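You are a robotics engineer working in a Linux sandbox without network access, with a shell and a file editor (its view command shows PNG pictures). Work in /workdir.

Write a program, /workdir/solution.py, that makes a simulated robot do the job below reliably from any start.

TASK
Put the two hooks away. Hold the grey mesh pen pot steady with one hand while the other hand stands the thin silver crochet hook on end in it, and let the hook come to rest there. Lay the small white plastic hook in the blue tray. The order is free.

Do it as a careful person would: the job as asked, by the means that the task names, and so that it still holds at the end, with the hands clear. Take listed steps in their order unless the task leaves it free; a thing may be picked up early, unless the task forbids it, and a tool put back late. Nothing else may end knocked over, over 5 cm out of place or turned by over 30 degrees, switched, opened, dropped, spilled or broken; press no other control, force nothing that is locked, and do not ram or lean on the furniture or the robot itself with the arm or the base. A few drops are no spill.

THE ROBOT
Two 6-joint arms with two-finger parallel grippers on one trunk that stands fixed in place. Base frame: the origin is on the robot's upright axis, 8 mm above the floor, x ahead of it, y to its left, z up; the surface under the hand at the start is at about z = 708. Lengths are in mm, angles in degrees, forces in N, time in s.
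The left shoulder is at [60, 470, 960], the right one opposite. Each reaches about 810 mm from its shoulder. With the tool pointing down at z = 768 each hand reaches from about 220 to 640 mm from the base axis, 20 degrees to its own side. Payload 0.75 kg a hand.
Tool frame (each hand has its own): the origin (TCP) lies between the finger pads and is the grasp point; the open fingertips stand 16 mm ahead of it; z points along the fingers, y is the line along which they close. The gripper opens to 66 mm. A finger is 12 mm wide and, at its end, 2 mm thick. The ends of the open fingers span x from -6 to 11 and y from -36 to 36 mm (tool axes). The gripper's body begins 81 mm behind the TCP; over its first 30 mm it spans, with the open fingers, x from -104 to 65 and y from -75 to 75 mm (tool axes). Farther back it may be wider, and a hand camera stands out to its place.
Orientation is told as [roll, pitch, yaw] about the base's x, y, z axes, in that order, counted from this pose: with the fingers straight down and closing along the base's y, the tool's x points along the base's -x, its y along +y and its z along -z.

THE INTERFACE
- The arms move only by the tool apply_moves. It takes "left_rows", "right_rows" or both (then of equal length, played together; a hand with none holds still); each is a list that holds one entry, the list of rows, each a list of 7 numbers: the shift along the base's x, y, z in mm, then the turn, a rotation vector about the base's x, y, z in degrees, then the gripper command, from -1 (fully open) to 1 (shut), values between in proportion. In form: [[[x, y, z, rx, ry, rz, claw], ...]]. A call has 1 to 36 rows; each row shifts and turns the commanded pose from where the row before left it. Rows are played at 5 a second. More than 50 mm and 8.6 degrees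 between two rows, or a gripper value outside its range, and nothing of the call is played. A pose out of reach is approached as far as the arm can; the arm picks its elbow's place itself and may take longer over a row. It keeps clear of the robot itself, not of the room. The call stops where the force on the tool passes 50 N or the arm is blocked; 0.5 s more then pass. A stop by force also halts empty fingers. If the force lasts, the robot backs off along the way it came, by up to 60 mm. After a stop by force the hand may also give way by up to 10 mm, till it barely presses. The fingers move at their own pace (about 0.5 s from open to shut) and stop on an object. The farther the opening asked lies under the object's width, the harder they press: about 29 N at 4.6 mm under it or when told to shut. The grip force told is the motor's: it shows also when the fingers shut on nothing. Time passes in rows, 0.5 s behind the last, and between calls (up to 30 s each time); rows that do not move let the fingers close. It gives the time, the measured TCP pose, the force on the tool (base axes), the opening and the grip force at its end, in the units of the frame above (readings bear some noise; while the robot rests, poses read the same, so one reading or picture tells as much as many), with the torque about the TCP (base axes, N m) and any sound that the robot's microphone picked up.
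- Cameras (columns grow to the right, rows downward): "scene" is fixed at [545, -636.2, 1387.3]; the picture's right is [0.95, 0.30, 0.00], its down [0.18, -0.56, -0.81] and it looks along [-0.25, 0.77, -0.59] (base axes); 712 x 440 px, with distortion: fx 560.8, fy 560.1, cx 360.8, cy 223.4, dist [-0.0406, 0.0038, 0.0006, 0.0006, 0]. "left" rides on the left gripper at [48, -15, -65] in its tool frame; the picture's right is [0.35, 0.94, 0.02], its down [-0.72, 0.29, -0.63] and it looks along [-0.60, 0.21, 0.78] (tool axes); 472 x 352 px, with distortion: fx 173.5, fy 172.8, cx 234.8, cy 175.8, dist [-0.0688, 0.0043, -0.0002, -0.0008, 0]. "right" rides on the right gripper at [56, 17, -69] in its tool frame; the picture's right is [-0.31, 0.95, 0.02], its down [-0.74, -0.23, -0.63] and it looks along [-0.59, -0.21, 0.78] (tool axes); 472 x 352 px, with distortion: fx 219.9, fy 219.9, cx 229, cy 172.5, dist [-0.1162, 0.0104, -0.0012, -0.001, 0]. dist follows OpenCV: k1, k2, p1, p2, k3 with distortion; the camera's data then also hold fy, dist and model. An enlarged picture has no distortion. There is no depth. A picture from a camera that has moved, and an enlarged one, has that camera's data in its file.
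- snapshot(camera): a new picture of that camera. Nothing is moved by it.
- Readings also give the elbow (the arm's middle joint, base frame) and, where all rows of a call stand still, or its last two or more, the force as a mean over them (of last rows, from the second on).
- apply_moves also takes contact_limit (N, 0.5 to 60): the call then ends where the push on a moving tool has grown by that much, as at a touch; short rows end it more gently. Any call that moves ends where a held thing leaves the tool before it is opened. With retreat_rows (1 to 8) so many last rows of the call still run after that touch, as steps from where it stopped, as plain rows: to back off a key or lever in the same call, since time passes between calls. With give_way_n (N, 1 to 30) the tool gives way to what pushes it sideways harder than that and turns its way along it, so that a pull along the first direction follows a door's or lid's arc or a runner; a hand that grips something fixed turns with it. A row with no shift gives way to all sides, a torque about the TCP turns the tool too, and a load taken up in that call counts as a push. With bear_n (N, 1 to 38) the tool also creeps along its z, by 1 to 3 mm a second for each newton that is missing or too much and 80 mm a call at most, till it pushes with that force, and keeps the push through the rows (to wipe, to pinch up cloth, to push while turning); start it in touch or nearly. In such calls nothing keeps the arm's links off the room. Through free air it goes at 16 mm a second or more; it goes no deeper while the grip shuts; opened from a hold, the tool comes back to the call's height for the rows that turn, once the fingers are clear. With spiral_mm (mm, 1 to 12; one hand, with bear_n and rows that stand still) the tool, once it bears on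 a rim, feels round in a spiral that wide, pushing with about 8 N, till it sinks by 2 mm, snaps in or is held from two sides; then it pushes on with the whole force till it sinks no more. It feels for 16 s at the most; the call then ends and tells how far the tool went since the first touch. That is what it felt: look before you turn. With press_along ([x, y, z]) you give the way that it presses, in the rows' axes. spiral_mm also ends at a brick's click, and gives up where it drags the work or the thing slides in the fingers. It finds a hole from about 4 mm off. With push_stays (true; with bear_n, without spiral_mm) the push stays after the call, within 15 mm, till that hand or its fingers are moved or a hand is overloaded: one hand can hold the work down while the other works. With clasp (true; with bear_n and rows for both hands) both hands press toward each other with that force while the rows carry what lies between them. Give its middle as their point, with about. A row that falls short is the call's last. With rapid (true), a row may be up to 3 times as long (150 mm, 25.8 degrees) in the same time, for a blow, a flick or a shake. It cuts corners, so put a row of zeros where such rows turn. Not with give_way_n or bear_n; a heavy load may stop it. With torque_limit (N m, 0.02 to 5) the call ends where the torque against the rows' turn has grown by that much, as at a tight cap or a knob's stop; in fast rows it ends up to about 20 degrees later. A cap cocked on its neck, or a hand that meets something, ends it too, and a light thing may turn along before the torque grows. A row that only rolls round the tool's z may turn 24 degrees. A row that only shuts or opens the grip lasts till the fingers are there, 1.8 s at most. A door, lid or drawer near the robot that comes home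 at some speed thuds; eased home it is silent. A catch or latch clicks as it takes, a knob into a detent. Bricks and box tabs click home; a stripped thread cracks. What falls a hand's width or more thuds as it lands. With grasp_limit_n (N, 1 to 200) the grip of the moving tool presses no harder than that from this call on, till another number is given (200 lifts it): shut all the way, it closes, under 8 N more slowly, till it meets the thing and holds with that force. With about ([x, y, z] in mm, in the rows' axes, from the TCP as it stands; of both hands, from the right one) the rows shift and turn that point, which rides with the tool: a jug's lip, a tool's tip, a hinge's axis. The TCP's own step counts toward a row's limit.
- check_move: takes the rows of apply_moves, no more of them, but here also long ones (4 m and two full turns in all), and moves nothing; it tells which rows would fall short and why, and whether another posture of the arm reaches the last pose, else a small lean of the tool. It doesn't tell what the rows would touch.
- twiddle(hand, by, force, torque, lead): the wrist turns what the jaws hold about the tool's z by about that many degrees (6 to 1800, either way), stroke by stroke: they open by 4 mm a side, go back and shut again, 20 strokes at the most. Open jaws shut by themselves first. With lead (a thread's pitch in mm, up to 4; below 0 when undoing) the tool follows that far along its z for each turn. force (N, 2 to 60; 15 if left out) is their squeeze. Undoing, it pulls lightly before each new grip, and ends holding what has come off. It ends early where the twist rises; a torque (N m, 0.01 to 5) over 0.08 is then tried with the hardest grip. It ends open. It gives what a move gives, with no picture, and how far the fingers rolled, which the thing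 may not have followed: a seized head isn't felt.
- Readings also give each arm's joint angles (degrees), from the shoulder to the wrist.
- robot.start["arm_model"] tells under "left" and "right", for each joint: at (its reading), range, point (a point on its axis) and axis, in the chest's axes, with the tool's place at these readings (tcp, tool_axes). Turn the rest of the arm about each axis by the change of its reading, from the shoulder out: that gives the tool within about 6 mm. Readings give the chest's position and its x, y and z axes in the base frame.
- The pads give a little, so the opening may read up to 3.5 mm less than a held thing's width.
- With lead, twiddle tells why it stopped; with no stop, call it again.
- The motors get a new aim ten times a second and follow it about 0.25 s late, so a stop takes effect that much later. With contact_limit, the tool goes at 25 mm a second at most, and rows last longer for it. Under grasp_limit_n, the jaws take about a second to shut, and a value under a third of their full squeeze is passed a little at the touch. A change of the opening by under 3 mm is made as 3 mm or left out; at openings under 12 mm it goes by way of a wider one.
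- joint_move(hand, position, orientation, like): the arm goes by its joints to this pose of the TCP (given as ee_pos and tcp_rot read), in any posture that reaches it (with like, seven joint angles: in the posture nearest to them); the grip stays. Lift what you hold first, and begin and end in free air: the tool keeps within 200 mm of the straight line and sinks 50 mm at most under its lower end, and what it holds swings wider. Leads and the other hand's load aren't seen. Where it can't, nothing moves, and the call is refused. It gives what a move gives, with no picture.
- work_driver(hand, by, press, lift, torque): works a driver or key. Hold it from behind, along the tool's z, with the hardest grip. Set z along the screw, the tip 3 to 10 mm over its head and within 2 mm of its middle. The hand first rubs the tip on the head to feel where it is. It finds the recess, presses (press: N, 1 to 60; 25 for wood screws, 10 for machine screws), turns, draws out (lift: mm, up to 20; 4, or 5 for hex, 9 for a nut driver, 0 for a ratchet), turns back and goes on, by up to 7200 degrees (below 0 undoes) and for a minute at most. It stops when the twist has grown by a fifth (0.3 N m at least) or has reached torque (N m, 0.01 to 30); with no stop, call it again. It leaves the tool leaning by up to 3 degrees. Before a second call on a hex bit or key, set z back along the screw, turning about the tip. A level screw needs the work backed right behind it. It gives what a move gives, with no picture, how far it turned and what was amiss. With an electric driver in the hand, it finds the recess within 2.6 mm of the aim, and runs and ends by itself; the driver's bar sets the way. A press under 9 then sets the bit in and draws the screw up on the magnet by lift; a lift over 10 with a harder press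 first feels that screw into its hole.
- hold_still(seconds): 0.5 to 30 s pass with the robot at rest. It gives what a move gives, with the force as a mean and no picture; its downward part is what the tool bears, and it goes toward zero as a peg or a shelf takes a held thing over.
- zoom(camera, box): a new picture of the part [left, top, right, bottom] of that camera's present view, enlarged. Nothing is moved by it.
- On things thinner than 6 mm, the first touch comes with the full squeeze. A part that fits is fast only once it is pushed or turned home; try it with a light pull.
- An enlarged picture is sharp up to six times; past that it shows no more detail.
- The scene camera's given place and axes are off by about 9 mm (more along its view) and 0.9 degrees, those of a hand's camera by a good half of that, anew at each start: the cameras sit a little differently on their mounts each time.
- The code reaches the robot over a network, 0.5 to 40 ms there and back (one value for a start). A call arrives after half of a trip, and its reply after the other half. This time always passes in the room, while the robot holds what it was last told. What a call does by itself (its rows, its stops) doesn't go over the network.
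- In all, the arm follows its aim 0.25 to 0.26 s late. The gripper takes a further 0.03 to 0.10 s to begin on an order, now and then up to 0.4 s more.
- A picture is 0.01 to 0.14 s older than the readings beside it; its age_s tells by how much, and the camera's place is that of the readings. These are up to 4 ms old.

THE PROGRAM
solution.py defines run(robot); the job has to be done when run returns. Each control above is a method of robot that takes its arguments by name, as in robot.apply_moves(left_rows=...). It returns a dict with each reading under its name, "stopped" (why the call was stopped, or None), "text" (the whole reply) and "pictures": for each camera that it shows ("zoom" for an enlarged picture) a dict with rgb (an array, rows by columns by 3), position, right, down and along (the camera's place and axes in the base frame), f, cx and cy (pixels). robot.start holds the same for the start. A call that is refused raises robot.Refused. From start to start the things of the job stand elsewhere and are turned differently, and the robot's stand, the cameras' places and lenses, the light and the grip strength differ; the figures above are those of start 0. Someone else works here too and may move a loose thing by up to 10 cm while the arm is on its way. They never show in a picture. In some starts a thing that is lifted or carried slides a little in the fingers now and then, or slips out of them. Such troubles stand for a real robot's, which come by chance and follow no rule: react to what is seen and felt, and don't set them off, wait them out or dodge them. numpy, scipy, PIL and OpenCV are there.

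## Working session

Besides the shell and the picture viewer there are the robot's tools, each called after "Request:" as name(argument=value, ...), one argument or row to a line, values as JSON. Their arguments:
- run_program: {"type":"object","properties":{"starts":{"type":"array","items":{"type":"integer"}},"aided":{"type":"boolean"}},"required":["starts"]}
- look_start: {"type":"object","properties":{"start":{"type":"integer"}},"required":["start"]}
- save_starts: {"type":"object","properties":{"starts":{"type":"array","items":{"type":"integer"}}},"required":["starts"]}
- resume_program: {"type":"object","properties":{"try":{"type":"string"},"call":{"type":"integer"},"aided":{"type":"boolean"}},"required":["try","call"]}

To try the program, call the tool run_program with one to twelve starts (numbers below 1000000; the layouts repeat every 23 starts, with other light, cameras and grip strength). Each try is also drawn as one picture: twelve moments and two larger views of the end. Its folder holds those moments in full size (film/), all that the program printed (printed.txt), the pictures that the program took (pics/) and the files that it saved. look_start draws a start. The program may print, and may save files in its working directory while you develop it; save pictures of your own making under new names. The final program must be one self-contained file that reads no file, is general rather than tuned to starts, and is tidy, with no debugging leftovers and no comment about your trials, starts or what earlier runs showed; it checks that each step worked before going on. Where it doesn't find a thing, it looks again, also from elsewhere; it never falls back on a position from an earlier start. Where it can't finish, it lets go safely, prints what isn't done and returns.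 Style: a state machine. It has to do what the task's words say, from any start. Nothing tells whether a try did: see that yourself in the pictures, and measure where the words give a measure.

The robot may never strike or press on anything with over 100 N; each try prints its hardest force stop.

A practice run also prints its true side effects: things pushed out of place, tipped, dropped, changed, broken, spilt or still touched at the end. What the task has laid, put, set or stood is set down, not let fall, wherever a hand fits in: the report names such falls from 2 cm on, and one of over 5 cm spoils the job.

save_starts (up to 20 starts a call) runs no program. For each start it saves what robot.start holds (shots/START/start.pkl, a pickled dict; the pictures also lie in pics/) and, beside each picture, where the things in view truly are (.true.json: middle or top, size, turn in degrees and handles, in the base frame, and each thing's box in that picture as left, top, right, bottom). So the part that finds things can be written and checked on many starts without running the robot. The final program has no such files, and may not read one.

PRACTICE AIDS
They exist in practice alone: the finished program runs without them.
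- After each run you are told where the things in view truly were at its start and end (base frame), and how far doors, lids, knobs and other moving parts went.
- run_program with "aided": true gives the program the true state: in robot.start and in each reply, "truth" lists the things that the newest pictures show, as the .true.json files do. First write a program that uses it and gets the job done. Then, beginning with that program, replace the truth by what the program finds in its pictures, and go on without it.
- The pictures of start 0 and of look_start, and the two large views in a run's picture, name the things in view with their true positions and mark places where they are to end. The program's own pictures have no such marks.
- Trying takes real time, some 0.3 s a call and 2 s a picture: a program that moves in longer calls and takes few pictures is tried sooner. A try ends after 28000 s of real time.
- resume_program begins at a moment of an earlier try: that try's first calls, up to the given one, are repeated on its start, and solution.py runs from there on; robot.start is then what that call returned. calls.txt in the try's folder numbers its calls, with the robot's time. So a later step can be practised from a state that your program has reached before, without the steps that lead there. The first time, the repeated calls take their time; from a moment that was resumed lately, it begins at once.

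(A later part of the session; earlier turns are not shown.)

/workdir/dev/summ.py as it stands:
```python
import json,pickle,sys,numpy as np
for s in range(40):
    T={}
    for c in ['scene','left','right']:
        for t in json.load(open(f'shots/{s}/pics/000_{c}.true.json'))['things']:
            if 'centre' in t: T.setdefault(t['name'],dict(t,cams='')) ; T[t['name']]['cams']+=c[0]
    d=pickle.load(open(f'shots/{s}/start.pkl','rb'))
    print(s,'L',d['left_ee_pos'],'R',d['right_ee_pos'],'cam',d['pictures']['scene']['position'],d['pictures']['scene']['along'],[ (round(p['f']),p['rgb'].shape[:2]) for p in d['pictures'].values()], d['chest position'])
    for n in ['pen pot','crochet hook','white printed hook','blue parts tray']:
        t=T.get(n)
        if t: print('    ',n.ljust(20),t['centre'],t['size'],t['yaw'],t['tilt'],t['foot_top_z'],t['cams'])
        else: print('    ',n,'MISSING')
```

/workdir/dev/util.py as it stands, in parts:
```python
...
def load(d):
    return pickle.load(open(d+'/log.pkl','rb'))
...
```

```bash
cd /workdir && cat dev/src/10_base.py dev/src/20_view.py
```

```text
"""Put the two hooks away.

The left hand lays the white hook in the blue tray. Then the right hand holds the pen pot
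by its rim while the left hand stands the crochet hook in it.

Lengths are in mm and angles in radians; places are given in the base frame.
"""
import itertools

import cv2
import numpy as np
from scipy import ndimage
from scipy.optimize import least_squares
from scipy.spatial.transform import Rotation

DEG = np.pi / 180
UP = np.array([0.0, 0.0, 1.0])


class Setback(Exception):
    """A step did not work."""


# --------------------------------------------------------------------------------------
# Geometry and kinematics
# --------------------------------------------------------------------------------------

SHOULDER = {"left": np.array([60.0, 470.0, 960.0]), "right": np.array([60.0, -470.0, 960.0])}
UPPER_ARM, FOREARM, HAND, ELBOW_SET = 305.9, 300.0, 199.7, 11.25 * DEG
JOINT_LOW = np.array([-110, -75, 36, -150, 14, -165]) * DEG
JOINT_HIGH = np.array([110, 64, 168, 150, 120, 165]) * DEG
FULL_GAP = 66.0
TIP_AHEAD, TIP_HALF_WIDTH = 16.0, 6.0

# Balls (x, y, z, radius; tool frame) that cover one finger and the gripper's body.
FINGER_BALLS = np.array([(0, 1, 10, 6), (-4, 3, -1, 10), (-10, 7, -19, 16), (-14, 12, -42, 24),
                         (-20, 14, -68, 32)], float)
BODY_BALLS = np.array([(-15, 54, -92, 30), (-15, -54, -92, 30), (-15, 20, -95, 34),
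                       (-15, -20, -95, 34), (-82, 0, -106, 36), (-45, 0, -115, 30),
                       (0, 0, -135, 38), (-15, 0, -170, 42), (0, 0, -200, 38)], float)


def unit(v):
    return v / np.maximum(np.linalg.norm(v, axis=-1, keepdims=True), 1e-9)


def bearing(v):
    """The angle of a vector about the upright."""
    return np.arctan2(v[..., 1], v[..., 0])


def level(angle):
    """The level unit vector with this bearing."""
    return np.stack([np.cos(angle), np.sin(angle), np.zeros_like(angle)], -1)


def turn(axis, angle):
    """Rotation matrices about "x", "y" or "z"."""
    k = "xyz".index(axis)
    i, j = (k + 1) % 3, (k + 2) % 3
    m = np.zeros(np.shape(angle) + (3, 3))
    m[..., k, k] = 1
    m[..., i, i] = m[..., j, j] = np.cos(angle)
    m[..., j, i] = np.sin(angle)
    m[..., i, j] = -np.sin(angle)
    return m


def rotation(vector):
    return Rotation.from_rotvec(vector).as_matrix()


def tool_axes(heading, tilt, roll=0.0):
    """Tool axes whose fingers lean by tilt from straight down toward heading."""
    return turn("z", heading) @ turn("y", np.pi - np.asarray(tilt)) @ turn("z", roll)


def choices(*values):
    """Every combination of the given values, as one flat array for each of them."""
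    return [a.ravel() for a in np.meshgrid(*values, indexing="ij")]


def forward(side, q):
    """Elbow, wrist, TCP and tool axes at these joint angles."""
    waist = turn("z", q[..., 0])
    elbow = SHOULDER[side] + (waist @ turn("y", q[..., 1] + ELBOW_SET))[..., 2] * UPPER_ARM
    fore = waist @ turn("y", q[..., 1] + q[..., 2])
    wrist = elbow + fore[..., 2] * FOREARM
    axes = fore @ turn("z", q[..., 3]) @ turn("y", q[..., 4]) @ turn("z", q[..., 5])
    return elbow, wrist, wrist + axes[..., 2] * HAND, axes


def inverse(side, tcp, axes):
    """Joint angles for a tool pose; see slack for whether the arm can take them."""
    wrist = tcp - axes[..., 2] * HAND - SHOULDER[side]
    cosine = ((wrist ** 2).sum(-1) - UPPER_ARM ** 2 - FOREARM ** 2) / (2 * UPPER_ARM * FOREARM)
    bend = np.arccos(np.clip(cosine, -1, 1))
    rise = (np.arctan2(np.hypot(wrist[..., 0], wrist[..., 1]), wrist[..., 2])
            - np.arctan2(FOREARM * np.sin(bend), UPPER_ARM + FOREARM * np.cos(bend)))
    rest = np.swapaxes(turn("z", bearing(wrist)) @ turn("y", rise + bend), -1, -2) @ axes
    return np.stack([bearing(wrist), rise - ELBOW_SET, bend + ELBOW_SET,
                     np.arctan2(rest[..., 1, 2], rest[..., 0, 2]),
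                     np.arccos(np.clip(rest[..., 2, 2], -1, 1)),
                     np.arctan2(rest[..., 2, 1], -rest[..., 2, 0])], -1)


def slack(q):
    """How far the joints are from the ends of their range and the wrist from the waist's axis."""
    out = UPPER_ARM * np.sin(q[..., 1] + ELBOW_SET) + FOREARM * np.sin(q[..., 1] + q[..., 2])
    return np.minimum(np.minimum(q - JOINT_LOW, JOINT_HIGH - q).min(-1), (out - 110) / FOREARM)


def steps_between(tcp, axes):
    """Shifts and turns (degrees) from each of these poses to the next."""
    turns = Rotation.from_matrix(axes[1:] @ np.swapaxes(axes[:-1], -1, -2))
    return np.hstack([np.diff(tcp, axis=0), turns.as_rotvec(degrees=True)])


def ball_gap(a, b):
    """The least distance between two sets of balls."""
    apart = np.linalg.norm(a[..., :, None, :3] - b[..., None, :, :3], axis=-1)
    return (apart - a[..., :, None, 3] - b[..., None, :, 3]).min((-1, -2))


# --------------------------------------------------------------------------------------
# Pictures
# --------------------------------------------------------------------------------------

def sample(image, uv):
    """The image's values at these pixel places; zero outside of it."""
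    flat = np.asarray(uv, np.float32).reshape(-1, 2)
    grid = np.resize(flat, (len(flat) // 1024 + 1, 1024, 2))
    values = cv2.remap(image, np.clip(grid, -9, 30000), None, cv2.INTER_LINEAR)
    return values.reshape(-1, *image.shape[2:])[:len(flat)].reshape(uv.shape[:-1] + image.shape[2:])


def blur(image, sigma):
    return cv2.GaussianBlur(image, (0, 0), sigma)


class View:
    """A picture without distortion, with the place of its camera."""

    def __init__(self, camera, picture):
        self.camera = camera
        self.rgb = np.asarray(picture["rgb"], np.float32)
        self.size = np.array(self.rgb.shape[1::-1])
        self.f = float(picture["f"])
        self.centre = np.array([picture["cx"], picture["cy"]], float)
        if picture.get("dist") is not None:
            ideal = np.array([[self.f, 0, self.centre[0]], [0, self.f, self.centre[1]], [0, 0, 1]])
            self.rgb = cv2.undistort(self.rgb, *lens_of(picture), None, ideal)
        self.position = np.array(picture["position"], float)
        self.axes = np.column_stack([picture["right"], picture["down"], picture["along"]])
        self.as_told = self.position, self.axes

    def project(self, points):
        local = (points - self.position) @ self.axes
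        return self.centre + self.f * local[..., :2] / np.maximum(local[..., 2:], 1.0)

    def rays(self, uv):
        return ((uv - self.centre) / self.f) @ self.axes[:, :2].T + self.axes[:, 2]

    def at_height(self, uv, z):
        rays = self.rays(uv)
        return self.position + rays * (z - self.position[2]) / np.minimum(rays[..., 2:], -1e-3)

    def pixels_per_mm(self, point):
        return self.f / max((point - self.position) @ self.axes[:, 2], 1.0)

    def shows(self, uv, border=2):
        return ((uv >= border) & (uv <= self.size - 1 - border)).all(-1)

    def colours(self):
        """Hue (degrees), saturation and value, with the white table as the reference."""
        pixels = self.rgb.reshape(-1, 3)[::7]
        low, high = pixels.min(1), pixels.max(1)
        pale = (low > 0.65 * high) & (high < 250) & (low > 0.5 * np.percentile(low, 95))
        white = np.median(pixels[pale], 0) if pale.sum() > 50 else np.full(3, 200.0)
        return cv2.cvtColor((blur(self.rgb, 0.8) / white).astype(np.float32), cv2.COLOR_RGB2HSV)


def lens_of(picture):
    matrix = np.array([[picture["f"], 0, picture["cx"]],
                       [0, picture.get("fy", picture["f"]), picture["cy"]], [0, 0, 1]], float)
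    return matrix, np.array(picture.get("dist", np.zeros(5)), float)


def tinted(colours, low, high):
    """Where the hue lies between low and high."""
    hue, saturation, value = np.moveaxis(colours, -1, 0)
    return (hue > low) & (hue < high) & (saturation > 0.24) & (value > 0.2)
```

```bash
cd /workdir && cat dev/src/30_tray.py
```

```text
# --------------------------------------------------------------------------------------
# The tray, and the calibration of arms and cameras on it
# --------------------------------------------------------------------------------------

TRAY_HUES = (186, 216)


class Tray:
    """Place of the middle of its underside, yaw, length and its slight lean about x and y."""
    WIDTH, HEIGHT, CORNER, FLOOR = 0.769, 0.215, 0.07, 0.023  # shares of its length
    USUAL_LENGTH = 127.0

    def __init__(self, values):
        self.values = np.array(values, float)
        self.place, self.yaw, self.length = self.values[:3], values[3], values[4]
        self.axes = rotation([values[5], values[6], 0]) @ turn("z", self.yaw)
        self.half = np.array([0.5, self.WIDTH / 2]) * self.length
        self.top = self.place[2] + self.HEIGHT * self.length

    def hull_points(self):
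        angles = np.concatenate([np.linspace(0.001, 0.999, 6) + k for k in range(4)]) * np.pi / 2
        out = level(angles)
        corners = np.sign(out) * [0.5 - self.CORNER, self.WIDTH / 2 - self.CORNER, 0]
        rings = [corners + out * (self.CORNER - inset) + UP * z
                 for inset, z in ((0.012, 0), (0, 0.015), (0, self.HEIGHT - 0.008),
                                  (0.006, self.HEIGHT))]
        return self.place + self.length * np.concatenate(rings) @ self.axes.T

    def misfit(self, view, outline):
        """How far each outline point lies outside of the tray's picture, and which way."""
        uv = view.project(self.hull_points())
        hull = uv[cv2.convexHull(uv.astype(np.float32), returnPoints=False)[:, 0]]
        normals = unit(np.roll(hull, -1, 0) - hull)[:, ::-1] * [1, -1]
        beyond = outline @ normals.T - (hull * normals).sum(1)
        return beyond.max(1), normals[beyond.argmax(1)]


def blue_patches(view):
    """The convex outlines of the tray-coloured patches, the largest first."""
    mask = tinted(view.colours(), *TRAY_HUES).astype(np.uint8)
    mask = cv2.morphologyEx(mask, cv2.MORPH_OPEN, np.ones((3, 3), np.uint8))
    contours = cv2.findContours(mask, cv2.RETR_EXTERNAL, cv2.CHAIN_APPROX_SIMPLE)[0]
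    contours = sorted((c for c in contours if cv2.contourArea(c) > 150),
                      key=cv2.contourArea, reverse=True)
    return [cv2.convexHull(c)[:, 0].astype(np.float32) for c in contours]


def trace_outline(view, patch, count=90):
    """Exact points on a blue patch's edge, but for where something dark hides it."""
    loop = np.vstack([patch, patch[:1]])
    way = np.concatenate([[0], np.cumsum(np.linalg.norm(np.diff(loop, axis=0), axis=1))])
    at = np.linspace(0, way[-1], count, endpoint=False)
    points = np.column_stack([np.interp(at, way, loop[:, k]) for k in (0, 1)])
    normals = unit(np.roll(points, -1, 0) - np.roll(points, 1, 0))[:, ::-1] * [1, -1]
    steps = np.arange(-5, 5.1, 0.25)
    across = sample(blur(view.rgb, 0.7), points[:, None] + normals[:, None] * steps[:, None])
    blue = across[..., 2] - across[..., 0]
    inner, outer = blue[:, 6:10].mean(1), blue[:, -6:].mean(1)
    share = np.clip((blue - outer[:, None]) / np.maximum(inner - outer, 1)[:, None], 0, 1)
    edge = steps[8] + 0.25 * ((share[:, 8:] > 0.5).sum(1) - 0.5)
    clear = ((inner - outer > 15) & (across[:, -1, 0] > across[:, 8, 0] + 15)
             & view.shows(points, 6))
    return (points + normals * edge[:, None])[clear]


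def tray_from_patch(view, patch, z):
    """The tray on a table at height z that best fills the patch, and its misfit in mm."""
    rim = view.at_height(patch, z + Tray.HEIGHT * Tray.USUAL_LENGTH / 2)
    (x, y), (a, b), angle = cv2.minAreaRect(rim[:, :2].astype(np.float32))
    outline = trace_outline(view, patch)
    if len(outline) < 35:
        return None, np.inf

    def tray(v):
        return Tray([v[0], v[1], z, v[2], v[3], 0, 0])

    fits = [least_squares(lambda v: tray(v).misfit(view, outline)[0],
                          [x, y, (angle + quarter) * DEG, max(a, b) * 0.92],
                          x_scale=[1, 1, 0.02, 1], loss="soft_l1", max_nfev=20)
            for quarter in (0, 90)]
    best = min(fits, key=lambda fit: fit.cost)
    return tray(best.x), np.abs(best.fun).mean() / view.pixels_per_mm(tray(best.x).place)


def spot_tray(view, expected, within):
    """The tray and its outline in this view, if it shows near where it is expected."""
    for patch in blue_patches(view)[:4]:
        if np.linalg.norm(view.at_height(patch.mean(0), expected.top)[:2]
                          - expected.place[:2]) < within + 40:
            tray, misfit = tray_from_patch(view, patch, expected.place[2])
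            if misfit < 3 and abs(tray.length / expected.length - 1) < 0.25:
                return tray, trace_outline(view, patch)
    return None, None


def search_tray(view):
    """The tray and its outline when nothing but its shape and usual size are known."""
    found = []
    for patch in blue_patches(view)[:6]:
        tray, misfit = tray_from_patch(view, patch, view.position[2] - 400)
        if tray is not None:
            scale = Tray.USUAL_LENGTH / tray.length
            place = view.position + (tray.place - view.position) * scale
            if 150 < place[0] < 850 and abs(place[1]) < 800 and 550 < place[2] < 980:
                found.append((misfit * scale, Tray([*place, tray.yaw, Tray.USUAL_LENGTH, 0, 0]),
                              trace_outline(view, patch)))
    found = [entry for entry in found if entry[0] < 2]
    return min(found, key=lambda entry: entry[0])[1:] if found else (None, None)


class Calibration:
    """The errors of the joint readings and of the cameras' places, fitted together with the
    tray to its outlines in pictures from many sides. The tray gives the table's height."""
    MOUNT = {"scene": slice(0, 6), "left": slice(6, 12), "right": slice(12, 18)}
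    JOINTS = {"left": slice(18, 24), "right": slice(24, 30)}
    SPREAD = np.array([8, 8, 10] + [0.7 * DEG] * 3 + ([5] * 3 + [0.4 * DEG] * 3) * 2
                      + [angle * DEG for angle in (0.8, 0.5, 0.6, 2, 2, 2.5)] * 2)

    def __init__(self, start):
        self.errors = np.zeros(30)
        self.sightings = []
        self.tray = None
        self.mounts = {}
        for side in SHOULDER:
            tcp, axes = read_pose(start, side)
            view = View(side, start["pictures"][side])
            self.mounts[side] = axes.T @ (view.position - tcp), axes.T @ view.axes

    def joint_errors(self, side):
        return self.errors[self.JOINTS[side]]

    def mount(self, side):
        """The hand camera's place and axes in the tool frame."""
        return self.shifted(side, *self.mounts[side])

    def shifted(self, camera, position, axes):
        error = self.errors[self.MOUNT[camera]]
        return position + axes @ error[:3], axes @ rotation(error[3:])

    def place(self, view):
        """Give the view its camera's true place."""
        position, axes = view.as_told
        if view.camera in SHOULDER:
            offset, lean = self.mounts[view.camera]
            tool = axes @ lean.T
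            q = inverse(view.camera, position - tool @ offset, tool)
            tcp, tool = forward(view.camera, q + self.joint_errors(view.camera))[2:]
            position, axes = tcp + tool @ offset, tool @ lean
        view.position, view.axes = self.shifted(view.camera, position, axes)
        return view

    def residuals(self, values):
        self.errors, self.tray = values[:30], Tray(values[30:])
        parts = [self.errors / self.SPREAD, [(self.tray.length - Tray.USUAL_LENGTH) / 10],
                 values[35:] / (0.7 * DEG)]
        for view, outline in self.sightings:
            off, normals = self.tray.misfit(self.place(view), outline)
            play = 0.1 * DEG * view.f  # each picture may be shifted by this much as a whole
            shift = np.linalg.solve(normals.T @ normals + np.eye(2) / play ** 2, normals.T @ off)
            parts += [(off - normals @ shift) / 1.5, shift / play]
        return np.concatenate(parts)

    def add(self, view, outline):
        self.sightings.append((view, outline))
        fit = least_squares(self.residuals, np.concatenate([self.errors, self.tray.values]),
                            x_scale=np.concatenate([self.SPREAD, [9, 9, 9, DEG, 3, DEG, DEG]]),
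                            loss="soft_l1", max_nfev=25, ftol=1e-4)
        self.residuals(fit.x)


def read_pose(reading, side):
    """TCP and tool axes as the motors tell them."""
    lean = Rotation.from_euler("xyz", reading[side + "_tcp_rot"], degrees=True).as_matrix()
    return np.array(reading[side + "_ee_pos"], float), lean @ np.diag([-1.0, 1.0, -1.0])
```

```bash
cd /workdir && cat dev/src/50_room.py dev/src/60_arm.py dev/src/70_eyes.py
```

```text
# --------------------------------------------------------------------------------------
# What the arms have to keep clear of
# --------------------------------------------------------------------------------------

def box_plan(centre, yaw, half):
    """The signed distance to a rectangle on the floor plan."""
    axes = turn("z", yaw)[:2, :2]

    def distance(xy):
        over = np.abs((xy - centre[:2]) @ axes) - half
        return np.linalg.norm(np.maximum(over, 0), axis=-1) + np.minimum(over.max(-1), 0)
    return distance


def disc_plan(centre, radius):
    return lambda xy: np.linalg.norm(xy - centre[:2], axis=-1) - radius


def wall_of(plan, thickness):
    return lambda xy: np.abs(plan(xy) + thickness / 2) - thickness / 2


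class Room:
    """Upright solids, each given by its floor plan and the height of its top."""

    def __init__(self):
        self.solids = {"deck": (box_plan(np.array([-30.0, 0.0]), 0, [205, 600]), 835.0),
                       "mast": (disc_plan(np.array([-190.0, 0.0]), 50), 2000.0)}

    def clearance(self, balls, skip=()):
        """The least distance from a set of balls to the solids."""
        least = np.full(balls.shape[:-1], 200.0)
        for name, (plan, top) in self.solids.items():
            if name not in skip:
                beside, above = plan(balls[..., :2]), balls[..., 2] - top
                outside = np.hypot(np.maximum(beside, 0), np.maximum(above, 0))
                least = np.minimum(least, outside + np.minimum(np.maximum(beside, above), 0))
        return (least - balls[..., 3]).min(-1)


# --------------------------------------------------------------------------------------
# Moving an arm
# --------------------------------------------------------------------------------------

class Link:
    """The robot and its newest readings."""

    def __init__(self, robot):
        self.robot = robot
        self.reading = robot.start

    def call(self, name, **arguments):
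        try:
            reply = getattr(self.robot, name)(**arguments)
        except self.robot.Refused as refusal:
            raise Setback(f"{name} was refused: {refusal}") from None
        if "left_ee_pos" in reply:
            self.reading = reply
        return reply


class Arm:
    """One arm. Its poses are true ones: the calibration corrects the readings."""
    FRICTION = np.array([0.25, 0.65, 0.35, 0.2, 0.1, 0.1]) * DEG  # how far joints trail their aim
    MARGIN = 30.0

    def __init__(self, side, link, calibration, room):
        self.side, self.link, self.calibration, self.room = side, link, calibration, room
        self.other = None
        self.claw = -1.0
        self.aim = read_pose(link.reading, side)  # the commanded pose
        self.trailing = np.zeros(6)  # the way that each joint last turned
        self.load = np.zeros((0, 4))  # balls round the held thing, tool frame

    @property
    def q(self):
        return (inverse(self.side, *read_pose(self.link.reading, self.side))
                + self.calibration.joint_errors(self.side))

    @property
    def pose(self):
        return forward(self.side, self.q)[2:]

    @property
    def gap(self):
        return float(self.link.reading[self.side + "_finger_gap"])

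    @property
    def push(self):
        """The upward force on the tool."""
        return float(self.link.reading[self.side + "_force"][2])

    def joints(self, tcp, axes):
        return inverse(self.side, tcp, axes)

    def balls(self, q, gap=None, load=None):
        """Balls round the hand, its load and the arm; the two fingertips come first."""
        finger = FINGER_BALLS + [0, (self.gap if gap is None else gap) / 2, 0, 0]
        local = np.vstack([np.stack([finger, finger * [1, -1, 1, 1]], 1).reshape(-1, 4),
                           BODY_BALLS, [*self.calibration.mount(self.side)[0], 20],
                           self.load if load is None else load])
        elbow, wrist, tcp, axes = forward(self.side, q)
        hand = tcp[..., None, :] + local[:, :3] @ np.swapaxes(axes, -1, -2)
        share = np.linspace(1 / 6, 1, 6)[:, None]
        centres = np.concatenate([
            hand, wrist[..., None, :] + share * (elbow - wrist)[..., None, :],
            elbow[..., None, :] + share * (SHOULDER[self.side] - elbow)[..., None, :]], -2)
        radii = np.concatenate([local[:, 3], np.full(12, 42.0)])[:, None]
        return np.concatenate([centres, np.broadcast_to(radii, centres.shape[:-1] + (1,))], -1)

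    def clearance(self, q, gap=None, load=None, skip=()):
        balls = self.balls(q, gap, load)
        return np.minimum(self.room.clearance(balls, skip),
                          ball_gap(balls, self.other.balls(self.other.q)))

    def send(self, rows, **options):
        for first in range(0, len(rows), 36):
            part = [[*map(float, row), self.claw] for row in rows[first:first + 36]]
            reply = self.link.call("apply_moves", **{self.side + "_rows": [part]}, **options)
            for row in np.array(part):
                self.aim = self.aim[0] + row[:3], rotation(row[3:6] * DEG) @ self.aim[1]
            read = read_pose(reply, self.side)
            lag = steps_between(*map(np.stack, zip(read, self.aim))).reshape(2, 3)
            if (reply["stopped"] or "out of reach" in reply["text"]
                    or (np.linalg.norm(lag, axis=1) > [30, 6]).any()):
                self.aim = read
            if reply["stopped"]:
                raise Setback(f"the {self.side} arm {reply['stopped']}")

    def grip(self, gap, force=200):
        self.claw = float(np.clip(1 - 2 * gap / FULL_GAP, -1, 1))
        self.send(np.zeros((2, 6)), grasp_limit_n=force)

    def play(self, path, step, keep_lag):
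        """Follow a dense joint path from here, in rows of at most step mm that ease in and out.
        Joints that turn round are given the extra way that their friction takes up. Over a
        short way the arm keeps its present lag behind the commanded pose."""
        shares = np.concatenate([[0], np.cumsum(self.strides(path, step))])
        count = int(np.ceil(shares[-1]))
        pace = np.ones(max(count, 1)) if count < 3 else np.r_[0.3, 0.7, np.ones(count - 2), 0.7, 0.3]
        marks = np.concatenate([[0], np.cumsum(pace)]) * shares[-1] / pace.sum()
        path = np.column_stack([np.interp(marks, shares, joint) for joint in path.T])
        aims = [path[0] + self.FRICTION * self.trailing]
        for before, q in zip(path, path[1:]):
            self.trailing = np.clip(self.trailing + (q - before) / (0.25 * DEG), -1, 1)
            aims.append(q + self.FRICTION * self.trailing)
        tcp, axes = forward(self.side, aims - self.calibration.joint_errors(self.side))[2:]
        if not keep_lag:
            tcp[0], axes[0] = self.aim
        self.send(steps_between(tcp, axes))

    def strides(self, path, step):
        """The length of each piece of a joint path, counted in rows."""
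        steps = steps_between(*forward(self.side, path)[2:])
        return np.maximum.reduce([np.linalg.norm(steps[:, :3], axis=1) / step,
                                  np.linalg.norm(steps[:, 3:], axis=1) / min(6.0, step / 2),
                                  np.abs(np.diff(path, axis=0)).max(1) / (8 * DEG)]) + 1e-9

    def glide(self, tcp, axes, step=12.0):
        """Move the tool along a straight line."""
        here, lean = self.pose
        share = np.linspace(0, 1, 25)[:, None]
        swing = Rotation.from_matrix(axes @ lean.T).as_rotvec()
        path = self.joints(here + share * (tcp - here), rotation(share * swing) @ lean)
        if slack(path).min() < min(slack(path[0]), 0) - 8 * DEG:
            raise Setback(f"a straight move is out of the {self.side} arm's reach")
        self.play(np.unwrap(path, axis=0), step, keep_lag=True)

    def settle(self, tcp, axes, step=12.0, within=1.5):
        """Glide there and take out what the soft joints leave over."""
        for _ in range(4):
            self.glide(tcp, axes, step)
            if np.linalg.norm(self.pose[0] - tcp) < within:
                break

    def travel(self, goal, skip=()):
        """Go to these joint angles by the shortest way that is found to be clear."""
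        if np.abs(goal - self.q).max() < 1.5 * DEG:
            return
        best, best_lack = None, np.inf
        for stops in self.routes(self.q, goal):
            path = np.concatenate([np.linspace(a, b, 24) for a, b in zip(stops, stops[1:])])
            free = self.clearance(path, skip=skip)
            tcp = forward(self.side, path)[2]
            gone = np.cumsum(np.linalg.norm(np.diff(tcp, axis=0, prepend=tcp[:1]), axis=1))
            if slack(path).min() < min(slack(path[0]), slack(goal), 0) - DEG:
                continue
            wanted = np.minimum(self.MARGIN, np.minimum(free[0] + 0.1 * gone,
                                                        free[-1] + 0.1 * (gone[-1] - gone)) - 3)
            if (wanted - free).max() < best_lack:
                best, best_lack = path, (wanted - free).max()
            if best_lack <= 0:
                break
        if best_lack > 20:
            raise Setback(f"no clear way was found for the {self.side} arm")
        self.play(best, 22.0 if len(self.load) else 30.0, keep_lag=False)

    def routes(self, start, goal):
        """Lists of joint angles to pass: straight, over the top, and by a place aside."""
        yield [start, goal]
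        for out, back in sorted(itertools.product((0, 50, 110, 180), repeat=2), key=sum)[1:]:
            yield [start, self.raised(start, out), self.raised(goal, back), goal]
        random = np.random.default_rng(0)
        for spread in np.linspace(10, 45, 80) * DEG:
            aside = np.clip((start + goal) / 2 + random.normal(0, spread, 6), JOINT_LOW, JOINT_HIGH)
            aside[0] = np.clip(aside[0], *(np.sort([start[0], goal[0]]) + [-0.3, 0.3]))
            yield [start, self.raised(start, 50), aside, self.raised(goal, 50), goal]

    def raised(self, q, by):
        """The same pose higher up, drawn toward the shoulder as far as reach requires."""
        tcp, axes = forward(self.side, q)[2:]
        higher = self.joints(tcp + UP * by - level(q[0]) * np.arange(0, 200, 20)[:, None], axes)
        return np.clip(higher[np.argmax(higher[:, 2] > JOINT_LOW[2])], JOINT_LOW, JOINT_HIGH)


# --------------------------------------------------------------------------------------
# Taking pictures
# --------------------------------------------------------------------------------------

def cube(centre, half):
    return centre + np.column_stack(choices((-1, 1), (-1, 1), (-1, 1))) * half


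class Eyes:
    def __init__(self, link, calibration, arms):
        self.link, self.calibration, self.arms = link, calibration, arms
        self.lenses = link.robot.start["pictures"]
        self.first = {camera: View(camera, picture) for camera, picture in self.lenses.items()}

    def camera_pose(self, camera):
        if camera == "scene":
            view = self.calibration.place(self.first[camera])
            return view.position, view.axes
        offset, lean = self.calibration.mount(camera)
        tcp, axes = self.arms[camera].pose
        return tcp + axes @ offset, axes @ lean

    def whole(self, camera):
        reply = self.link.call("snapshot", camera=camera)
        return self.calibration.place(View(camera, reply["pictures"][camera]))

    def zoom(self, camera, points, margin=0.0):
        """An enlarged picture that takes in these points, with an angle to spare round them."""
        position, axes = self.camera_pose(camera)
        local = (points - position) @ axes
        flat = np.clip(local[:, :2] / np.maximum(local[:, 2:], 10), -1.7, 1.7)
        uv = cv2.projectPoints(np.column_stack([flat, np.ones(len(flat))]), np.zeros(3),
                               np.zeros(3), *lens_of(self.lenses[camera]))[0][:, 0]
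        size, spare = self.first[camera].size, margin * self.first[camera].f
        low = np.clip(uv.min(0) - spare, 0, size - 40)
        high = np.clip(uv.max(0) + spare, low + 40, size)
        half = size * np.clip(((high - low) / size).max(), 1 / 6, 1) / 2
        middle = np.clip((low + high) / 2, half, size - half)
        box = [int(round(v)) for v in (*(middle - half), *(middle + half))]
        reply = self.link.call("zoom", camera=camera, box=box)
        return self.calibration.place(View(camera, reply["pictures"]["zoom"]))

    def panorama(self, points):
        """The scene camera's picture, made sharp round these points from enlarged tiles."""
        view = self.whole("scene")
        tile = view.size
        times = float(np.clip(1.6 / view.pixels_per_mm(points.mean(0)), 2, 5))
        view.size = np.round(tile * times).astype(int)
        view.f, view.centre = view.f * times, view.centre * times
        coarse = cv2.warpAffine(view.rgb, np.eye(2, 3) * times, tuple(view.size))
        total, weights = coarse * 1e-3, np.full(coarse.shape[:2] + (1,), 1e-3, np.float32)
        uv = view.project(points)
        for middle in tile_middles(uv[view.shows(uv)], tile - 50):
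            corners = middle + (tile / 2 - 5) * np.column_stack(choices((-1, 1), (-1, 1)))
            part = self.zoom("scene", view.position + view.rays(corners) * 1000)
            scale = view.f / part.f
            warp = np.column_stack([np.eye(2) * scale, view.centre - scale * part.centre])
            fade = np.pad(np.ones(part.size[::-1] - 44, np.float32), 20, "linear_ramp")
            rgb = cv2.warpAffine(part.rgb, warp, tuple(view.size))
            weight = cv2.warpAffine(np.pad(fade, 2), warp, tuple(view.size))[..., None]
            inside = weight[::5, ::5, 0] > 0.5
            gain = np.median((coarse[::5, ::5][inside] + 1) / (rgb[::5, ::5][inside] + 1), 0)
            total += rgb * gain * weight
            weights += weight
        share = np.minimum(weights, 1)
        view.rgb = total / weights * share + coarse * (1 - share)
        return view

    def sight_lines(self, points):
        """Points on the lines from the scene camera to these points, as balls."""
        lens = self.camera_pose("scene")[0]
        along = points[:, None] + unit(lens - points)[:, None] * np.arange(0, 800, 25)[:, None]
        return np.pad(along.reshape(-1, 3), ((0, 0), (0, 1)))


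def tile_middles(uv, tile):
    """Middles of tiles, in strips, that cover these pixel places."""
    def spread(values, width):
        count = max(int(np.ceil(np.ptp(values) / width)), 1)
        return (values.min() + values.max()) / 2 + (np.arange(count) - (count - 1) / 2) * width

    middles = []
    for v in spread(uv[:, 1], tile[1]) if len(uv) else ():
        strip = uv[np.abs(uv[:, 1] - v) <= tile[1] / 2, 0]
        middles += [np.array([u, v]) for u in spread(strip, tile[0])] if len(strip) else []
    return middles


def viewing_pose(arm, target, axes, distance):
    """Joint angles at which the hand camera has the target just clear of the fingertips."""
    lens = arm.calibration.mount(arm.side)[0]
    spot = lens + unit(np.array([24.0, 0.0, TIP_AHEAD]) - lens) * np.asarray(distance)[..., None]
    return arm.joints(target - (axes @ spot[..., None])[..., 0], axes)


def calibration_pose(arm, target, used):
    """A safe posture with the target in view that differs most from those used already."""
    swing, tilt, roll, distance = choices(np.arange(-45, 46, 15), np.arange(-15, 61, 15),
                                          np.arange(-90, 91, 30), (340, 400, 470, 560))
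    heading = bearing(target - SHOULDER[arm.side]) + swing * DEG
    q = viewing_pose(arm, target, tool_axes(heading, tilt * DEG, roll * DEG), distance)
    usable = ((slack(q) > 10 * DEG) & (np.abs(q[:, 0]) < 90 * DEG) & (q[:, 1] > -50 * DEG)
              & (np.abs(q[:, 3]) < 70 * DEG) & (q[:, 4] > 35 * DEG))
    q, distance = q[usable], distance[usable]
    weights = np.array([0, 1, 1, 1.2, 1, 0.6])
    novelty = np.linalg.norm((q[:, None] - np.array(used)) * weights, axis=-1).min(1)
    merit = np.where(arm.clearance(q) > 12, novelty - distance / 400, -np.inf)
    if not np.isfinite(merit).any():
        raise Setback(f"the {arm.side} hand has no safe place to look at the tray from")
    return q[merit.argmax()]


def parking_pose(arm, sight_lines, height):
    """A drawn-in posture that keeps out of the scene camera's sight lines."""
    inward = -np.sign(SHOULDER[arm.side][1])
    swing, reach, rise = choices(np.arange(-10, 91, 10), (190, 240, 300), (0, 60))
    heading = inward * swing * DEG
    tcp = SHOULDER[arm.side] * [1, 1, 0] + level(heading) * reach[:, None] + np.outer(height + rise, UP)
    q = arm.joints(tcp, tool_axes(heading, 0.0))
    merit = np.array([min(ball_gap(balls, sight_lines), 50) for balls in arm.balls(q)])
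    merit -= 6 * np.abs(q[:, 0] - inward * 45 * DEG) + rise / 30
    return q[np.argmax(merit - 1e3 * (slack(q) < 0) - 20 * np.maximum(25 - arm.clearance(q), 0))]
```

```bash
cd /workdir && cat dev/collect.py dev/devlog.py dev/util.py dev/build.py dev/ed.py
```

```text
def run(robot):
    link=Link(robot); cal=Calibration(robot.start); room=Room()
    arms={s:Arm(s,link,cal,room) for s in SHOULDER}; L,R=arms['left'],arms['right']; L.other=R; R.other=L
    eyes=Eyes(link,cal,arms)
    def thing(n,key='centre'):
        return [t for t in robot.start['truth'] if t['name']==n and key in t][0]
    T=np.array(thing('blue parts tray','top')['top'])-[0,0,3]
    v=eyes.first['scene']; cal.tray,o=search_tray(v)
    z=eyes.zoom('scene',cal.tray.hull_points(),1.5*DEG); t,o2=spot_tray(z,cal.tray,50); cal.add(z,o2); note('cal')
    for s in arms:
        v=cal.place(eyes.first[s]); t,o=search_tray(v)
        if t is not None and np.linalg.norm(t.place-cal.tray.place)<180: cal.add(v,o)
    def area():
        x,y=choices(np.arange(190,720,40),cal.tray.place[1]+np.arange(-480,481,40))
        P=np.column_stack([x,y,x*0+cal.tray.place[2]]); return P[(np.linalg.norm(P-cal.tray.place,axis=1)<490)&((np.linalg.norm((P-SHOULDER['left'])[:,:2],axis=1)<800))]
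    def ceil(): room.solids['unseen']=(lambda xy:230-xy[...,0],cal.tray.place[2]+245+(50 if len(cal.sightings)<2 else 0))
    ceil()
    def park(a): a.travel(parking_pose(a,eyes.sight_lines(area()[::3]),max(cal.tray.place[2]+200,960)))
    for a in (R,L): park(a)
    for a,n in((R,4),(L,5)):
        used=[inverse(a.side,*read_pose(robot.start,a.side))]
        for k in range(n):
            q=calibration_pose(a,cal.tray.place,used); used.append(q); a.travel(q); a.send(np.zeros((1,6)))
            v=eyes.zoom(a.side,cal.tray.hull_points(),(9 if k<2 else 5)*DEG); t,o=spot_tray(v,cal.tray,90); note('cal')
            if t is not None: pre=t.place-cal.tray.place; cal.add(v,o); ceil()
            say(a.side,q/DEG,(a.q-q)/DEG,None if t is None else (len(o),pre),cal.tray.place-T,round(cal.tray.length,1))
        park(a)
    say('errors',cal.errors/np.where(cal.SPREAD<1,DEG,1)); say([round(float(np.sqrt(np.mean(cal.tray.misfit(cal.place(v),o)[0]**2))),1) for v,o in cal.sightings])
    note('calib',errors=cal.errors,tray=cal.tray.values)
    v=eyes.panorama(area()); cv2.imwrite('pano.png',np.clip(v.rgb[...,::-1]*0.85,0,255).astype(np.uint8))
    note('pano',f=v.f,cx=v.centre[0],cy=v.centre[1],position=v.position,right=v.axes[:,0],down=v.axes[:,1],along=v.axes[:,2])
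    zt=cal.tray.place[2]
    for n,r in(('pen pot',70),('crochet hook',70),('white printed hook',40)):
        eyes.zoom('scene',cube(np.array(thing(n)['centre']),np.array([r,r,r if n=='pen pot' else 20]))); note('scene '+n)
    for n,a,dist in(('white printed hook',L,230),('crochet hook',L,260),('pen pot',R,300)):
        c=np.array(thing(n)['centre']); hd=bearing(c-SHOULDER[a.side])
        tilt,roll=choices(np.arange(0,50,10),np.array([0,30,-30,60,-60]))
        q=viewing_pose(a,c,tool_axes(hd,tilt*DEG,roll*DEG),np.full(len(tilt),dist))
        room.solids['unseen']=(lambda xy:230-xy[...,0],zt+110)
        for t in robot.start['truth']:
            if t['name']=='plate cleaner bottle': room.solids['bottle']=(disc_plan(np.array(t['centre']),60),zt+245)
        ok=(slack(q)>0)&(a.clearance(q)>15)
        if not ok.any(): continue
        a.travel(q[ok.argmax()]); a.send(np.zeros((1,6)))
        eyes.zoom(a.side,cube(c,np.array([75,75,60 if n=='pen pot' else 15])*(0.6 if 'white' in n else 1))); note('hand '+n)
        eyes.whole(a.side); note('wide '+n)
        if n=='crochet hook': park(a)
# ---- development wrapper (not part of the final program)
import pickle as _pickle, time as _time, builtins as _b
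_run=run
class _Spy:
    def __init__(s,robot): s._r=robot; s.start=robot.start; s.Refused=robot.Refused; s.log=[('start',{},_strip(robot.start))]
    def __getattr__(s,n):
        def f(**k):
            try: r=getattr(s._r,n)(**k)
            except Exception as e:
                s.log.append((n,k,{'refused':str(e)})); raise
            s.log.append((n,k,_strip(r))); return r
        return f
def _strip(r): return dict(r,pictures={c:{k:v for k,v in p.items() if k!='rgb'} for c,p in r.get('pictures',{}).items()})
NOTES=[]
def note(tag,**k): NOTES.append((len(SPY.log)-1,tag,k))
def say(*a): _b.print(f'[{len(SPY.log)-1}]',*a,file=_OUT,flush=True)
def run(robot):
    global SPY,_OUT
    np.set_printoptions(precision=1,suppress=True,linewidth=200)
    SPY=_Spy(robot); _OUT=open('out.txt','w'); t0=_time.time()
    try: _run(SPY)
    finally:
        say('real',round(_time.time()-t0),'cpu',round(_time.process_time()))
        _pickle.dump((SPY.log,NOTES),open('log.pkl','wb'))
import sys,json,pickle,glob,time,os
sys.path.insert(0,'/workdir/dev')
from core import *
from mont import mont
np.set_printoptions(precision=1,suppress=True,linewidth=200)
def shot(s):
    d=pickle.load(open(f'/workdir/shots/{s}/start.pkl','rb')); T=[]
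    for c in ['scene','left','right']: T+=json.load(open(f'/workdir/shots/{s}/pics/000_{c}.true.json'))['things']
    d['truth']=T; return d
def thing(r,n,key='centre'):
    for t in r.get('truth') or []:
        if t['name']==n and key in t: return t
def bgr(v): return np.clip(v.rgb[...,::-1],0,255).astype(np.uint8).copy()
def load(d):
    return pickle.load(open(d+'/log.pkl','rb'))
def view_of(d,log,i,cal=None):
    n,k,r=log[i]; c=list(r['pictures'])[0]
    v=View(k['camera'],dict(r['pictures'][c],rgb=cv2.imread(f'{d}/pics/{i:03d}_{c}.png')[...,::-1]))
    return cal.place(v) if cal else v
def start_of(d,log):
    r=log[0][2]
    return dict(r,pictures={c:dict(p,rgb=cv2.imread(f'{d}/pics/000_{c}.png')[...,::-1]) for c,p in r['pictures'].items()})
import glob,sys
src=''.join(open(f).read() for f in sorted(glob.glob('/workdir/dev/src/*.py')))
src=src.rstrip('\n')+'\n'
open('/workdir/dev/core.py','w').write(src)
if len(sys.argv)>1:
    extra=''.join('\n\n'+open('/workdir/dev/'+a+'.py').read() for a in sys.argv[1:] if a!='final')
    open('/workdir/solution.py','w').write(src+extra)
def rep(f,*pairs):
    f='/workdir/dev/'+f; s=open(f).read()
    for a,b in zip(pairs[::2],pairs[1::2]):
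        assert s.count(a)==1,(s.count(a),a)
        s=s.replace(a,b)
    open(f,'w').write(s)
```

```bash
cd /workdir/dev && python3 summ.py | head -80; cat mont.py odd.py; cat ../runs/008_start12/out.txt; ls ../runs/008_start12 ../runs/008_start12/pics
```

```text
import sys,cv2,numpy as np
def mont(files,out,cols=3,scale=1.0,labels=None):
    ims=[]
    for i,f in enumerate(files):
        im=cv2.imread(f) if isinstance(f,str) else f.copy()
        if scale!=1: im=cv2.resize(im,None,fx=scale,fy=scale,interpolation=cv2.INTER_AREA if scale<1 else cv2.INTER_CUBIC)
        lab=labels[i] if labels else (f.split('/')[-1] if isinstance(f,str) else str(i))
        cv2.putText(im,str(lab),(3,14),0,0.5,(0,255,255),1)
        ims.append(im)
    h=max(i.shape[0] for i in ims);w=max(i.shape[1] for i in ims)
    rows=(len(ims)+cols-1)//cols
    M=np.zeros((rows*h,cols*w,3),np.uint8)
    for k,im in enumerate(ims):
        M[k//cols*h:k//cols*h+im.shape[0],k%cols*w:k%cols*w+im.shape[1]]=im
    cv2.imwrite(out,M)
if __name__=='__main__':
    mont(sys.argv[4:],sys.argv[1],int(sys.argv[2]),float(sys.argv[3]))
from util import *
import re
for d in sys.argv[1:]:
    log,notes=load(d)
    for i,(n,k,r) in enumerate(log):
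        if n in('apply_moves','check_move','hold_still'):
            x=[l for l in r.get('text',r.get('refused','')).split('\n') if not re.match(r'(time|left_|right_|chest|(left|right) joints allow)',l)]
            if x: print(d[5:],i,n,' | '.join(x)[:330])
[6] right [  54.3   26.7   62.2    7.4   61.9 -104.9] [ 0.   2.5 -5.1  0.5  6.3  0.7] (90, array([11.9,  3.6,  0. ])) [1.  4.3 3.1] 125.1
[9] right [ 89.5  29.   91.5 -55.2  42.9  28.8] [-1.1 -0.9 -0.7  3.2  0.3 -4.2] (86, array([-7.6, -7.2,  0. ])) [4.8 2.5 4.4] 124.6
[12] right [67.2 12.9 87.2 17.4 37.2 65.3] [ 0.1  0.3 -0.3 -0.8  0.2  1.1] (81, array([2.7, 3.4, 0. ])) [ 4.7 -0.9  7.7] 124.1
[15] right [ 84.4  34.6  63.4 -31.6  46.4 137.2] [ 0.4  0.7 -1.2 -1.1  1.4  0.4] (79, array([-0.8,  0.2,  0. ])) [4.6 0.7 4.8] 124.6
[19] left [-34.7  21.8  62.1  10.7 106.8 135.7] [ 0.5  1.9 -2.1  0.1  2.2 -0.4] (90, array([ 4.4, -9.1,  0. ])) [5.7 0.8 3.5] 124.8
[23] left [ -31.3   21.    63.5    0.    95.5 -133.1] [-0.5  2.  -1.1  0.4  1.5 -0.4] (90, array([0.1, 3.3, 0. ])) [ 7.5 -2.9  5.2] 124.0
[26] left [ -59.   -22.9  120.6   22.    60.5 -137.8] [-1.   1.4 -1.5  0.9  1.7 -0.7] (80, array([-2.2,  2.9,  0. ])) [11.1 -3.8  3.8] 124.3
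[29] left [ 37.5 -32.9 131.7 -26.9  94.7 116.8] [-0.1  1.1 -0.7 -0.   1.6 -0.9] (84, array([6. , 0.9, 0. ])) [ 8.3 -3.8  5.9] 123.6
[32] left [-43.7  21.6  63.3  -2.8 109.8 -10.8] [ 0.1  0.2  0.4  0.2 -0.4  0.3] (82, array([-0.2, -0.3,  0. ])) [ 8.4 -3.6  5.8] 123.7
[33] errors [-0.6 -2.   7.3 -0.4  0.5  0.5 -3.4 -0.8  1.6 -0.3 -0.2 -0.2  1.3  4.8  4.4 -0.   0.2  0.1 -1.2  0.2 -0.9  1.9 -1.8 -2.5 -0.8 -0.6 -0.2  0.8  0.7 -1.9]
[33] [0.7, 0.3, 0.2, 0.3, 0.5, 0.6, 0.5, 0.5, 0.4, 0.5, 1.2, 0.6]
[57] real 86 cpu 6
../runs/008_start12:
calls.txt
film
film.png
log.pkl
out.txt
pano.png
pics
printed.txt
solution.py

../runs/008_start12/pics:
000_left.json
000_left.png
000_right.json
000_right.png
000_scene.json
000_scene.png
001_zoom.json
001_zoom.png
008_zoom.json
008_zoom.png
012_zoom.json
012_zoom.png
016_zoom.json
016_zoom.png
019_zoom.json
019_zoom.png
025_zoom.json
025_zoom.png
030_zoom.json
030_zoom.png
034_zoom.json
034_zoom.png
038_zoom.json
038_zoom.png
042_zoom.json
042_zoom.png
044_scene.json
044_scene.png
045_zoom.json
045_zoom.png
046_zoom.json
046_zoom.png
047_zoom.json
047_zoom.png
048_zoom.json
048_zoom.png
049_zoom.json
049_zoom.png
050_zoom.json
050_zoom.png
051_zoom.json
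051_zoom.png
052_zoom.json
052_zoom.png
053_zoom.json
053_zoom.png
054_zoom.json
054_zoom.png
057_zoom.json
057_zoom.png
058_left.json
058_left.png
062_zoom.json
062_zoom.png
063_left.json
063_left.png
068_zoom.json
068_zoom.png
069_right.json
069_right.pngTraceback (most recent call last):
  File "/workdir/dev/summ.py", line 5, in <module>
    for t in json.load(open(f'shots/{s}/pics/000_{c}.true.json'))['things']:
                       ~~~~^^^^^^^^^^^^^^^^^^^^^^^^^^^^^^^^^^^^^
FileNotFoundError: [Errno 2] No such file or directory: 'shots/0/pics/000_scene.true.json'
```

```bash
cd /workdir && python3 -c "
import json
d=json.load(open('shots/12/pics/000_scene.true.json'))
print({k:v for k,v in d.items() if k!='things'})
for t in d['things']: print(t)
"
```

```text
{'time_s': 0.0}
{'name': 'pen pot', 'centre': [271.0, -46.0, 781.0], 'size': [82.0, 82.0, 101.0], 'yaw': 92.0, 'tilt': 0, 'foot_top_z': [730.0, 831.0], 'box': [244, 275, 293, 340]}
{'name': 'crochet hook', 'centre': [316.0, 422.0, 733.0], 'size': [66.0, 113.0, 5.0], 'yaw': 169.0, 'tilt': 0, 'foot_top_z': [730.0, 736.0], 'box': [429, 211, 452, 243]}
{'name': 'pot', 'top': [271.0, -46.0, 734.0], 'size': [57.0, 57.0], 'yaw': 92.0}
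{'name': 'white printed hook', 'centre': [228.0, 166.0, 746.0], 'size': [46.0, 16.0, 31.0], 'yaw': -62.0, 'tilt': 0, 'foot_top_z': [730.0, 761.0], 'box': [329, 244, 343, 269]}
{'name': 'blue parts tray', 'top': [367.0, 265.0, 733.0], 'size': [82.0, 111.0], 'yaw': -97.0}
{'name': 'plate cleaner bottle trigger', 'centre': [483.0, 483.0, 905.0], 'handles': [[490.0, 481.0, 900.0]], 'moves': 'turns', 'axis': [0.24, 0.97, 0.0], 'pivot': [479.0, 484.0, 927.0], 'now': -0.0, 'shut_open': [0.0, 20.0], 'box': [524, 186, 533, 203]}
{'name': 'plate cleaner bottle', 'centre': [454.0, 490.0, 839.0], 'size': [96.0, 50.0, 218.0], 'yaw': 166.0, 'tilt': 0, 'foot_top_z': [730.0, 949.0], 'box': [488, 161, 541, 253]}
{'name': 'press heater switch', 'centre': [464.0, -47.0, 763.0], 'handles': [[463.0, -47.0, 766.0]], 'moves': 'turns', 'axis': [0.08, 1.0, 0.0], 'pivot': [464.0, -47.0, 761.0], 'now': -12.0, 'shut_open': [-12.0, 12.0], 'box': [327, 370, 339, 381]}
{'name': 'press plug', 'centre': [501.0, 140.0, 771.0], 'size': [35.0, 39.0, 42.0], 'yaw': -5.0, 'tilt': 0, 'foot_top_z': [750.0, 792.0], 'box': [404, 313, 432, 338]}
{'name': 'press cord', 'centre': [501.0, 40.0, 750.0], 'corners': [[499.0, 111.0, 782.0], [499.0, 111.0, 782.0], [516.0, -33.0, 744.0], [516.0, -33.0, 744.0]], 'top_z': 782.0, 'box': [360, 333, 408, 395]}
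{'name': 'blue parts tray', 'centre': [367.0, 265.0, 744.0], 'size': [125.0, 96.0, 27.0], 'yaw': -7.0, 'tilt': 0, 'foot_top_z': [730.0, 757.0], 'box': [378, 240, 446, 298]}
{'name': 'press handle', 'centre': [522.0, -130.0, 869.0], 'handles': [[465.0, -125.0, 872.0]], 'moves': 'slides', 'axis': [0.0, 0.0, -1.0], 'now': -0.0, 'shut_open': [0.0, 43.0], 'box': [273, 351, 352, 439]}
{'name': 'kitchen scale tare button', 'centre': [472.0, 269.0, 749.0], 'handles': [[472.0, 269.0, 750.0]], 'moves': 'slides', 'axis': [0.0, 0.0, -1.0], 'now': -0.0, 'shut_open': [0.0, 2.0], 'box': [446, 289, 454, 297]}
{'name': 'lid', 'centre': [598.0, 464.0, 767.0], 'size': [53.0, 53.0, 12.0], 'yaw': -118.0, 'tilt': 0, 'foot_top_z': [761.0, 773.0], 'box': [542, 262, 569, 283]}
{'name': 'insert press', 'centre': [514.0, -109.0, 835.0], 'size': [155.0, 155.0, 208.0], 'yaw': -5.0, 'tilt': 0, 'foot_top_z': [730.0, 939.0], 'box': [264, 364, 370, 453]}
{'name': 'bed glue pot', 'centre': [598.0, 464.0, 750.0], 'size': [54.0, 54.0, 39.0], 'yaw': -118.0, 'tilt': 0, 'foot_top_z': [730.0, 769.0], 'box': [539, 273, 567, 293]}
```

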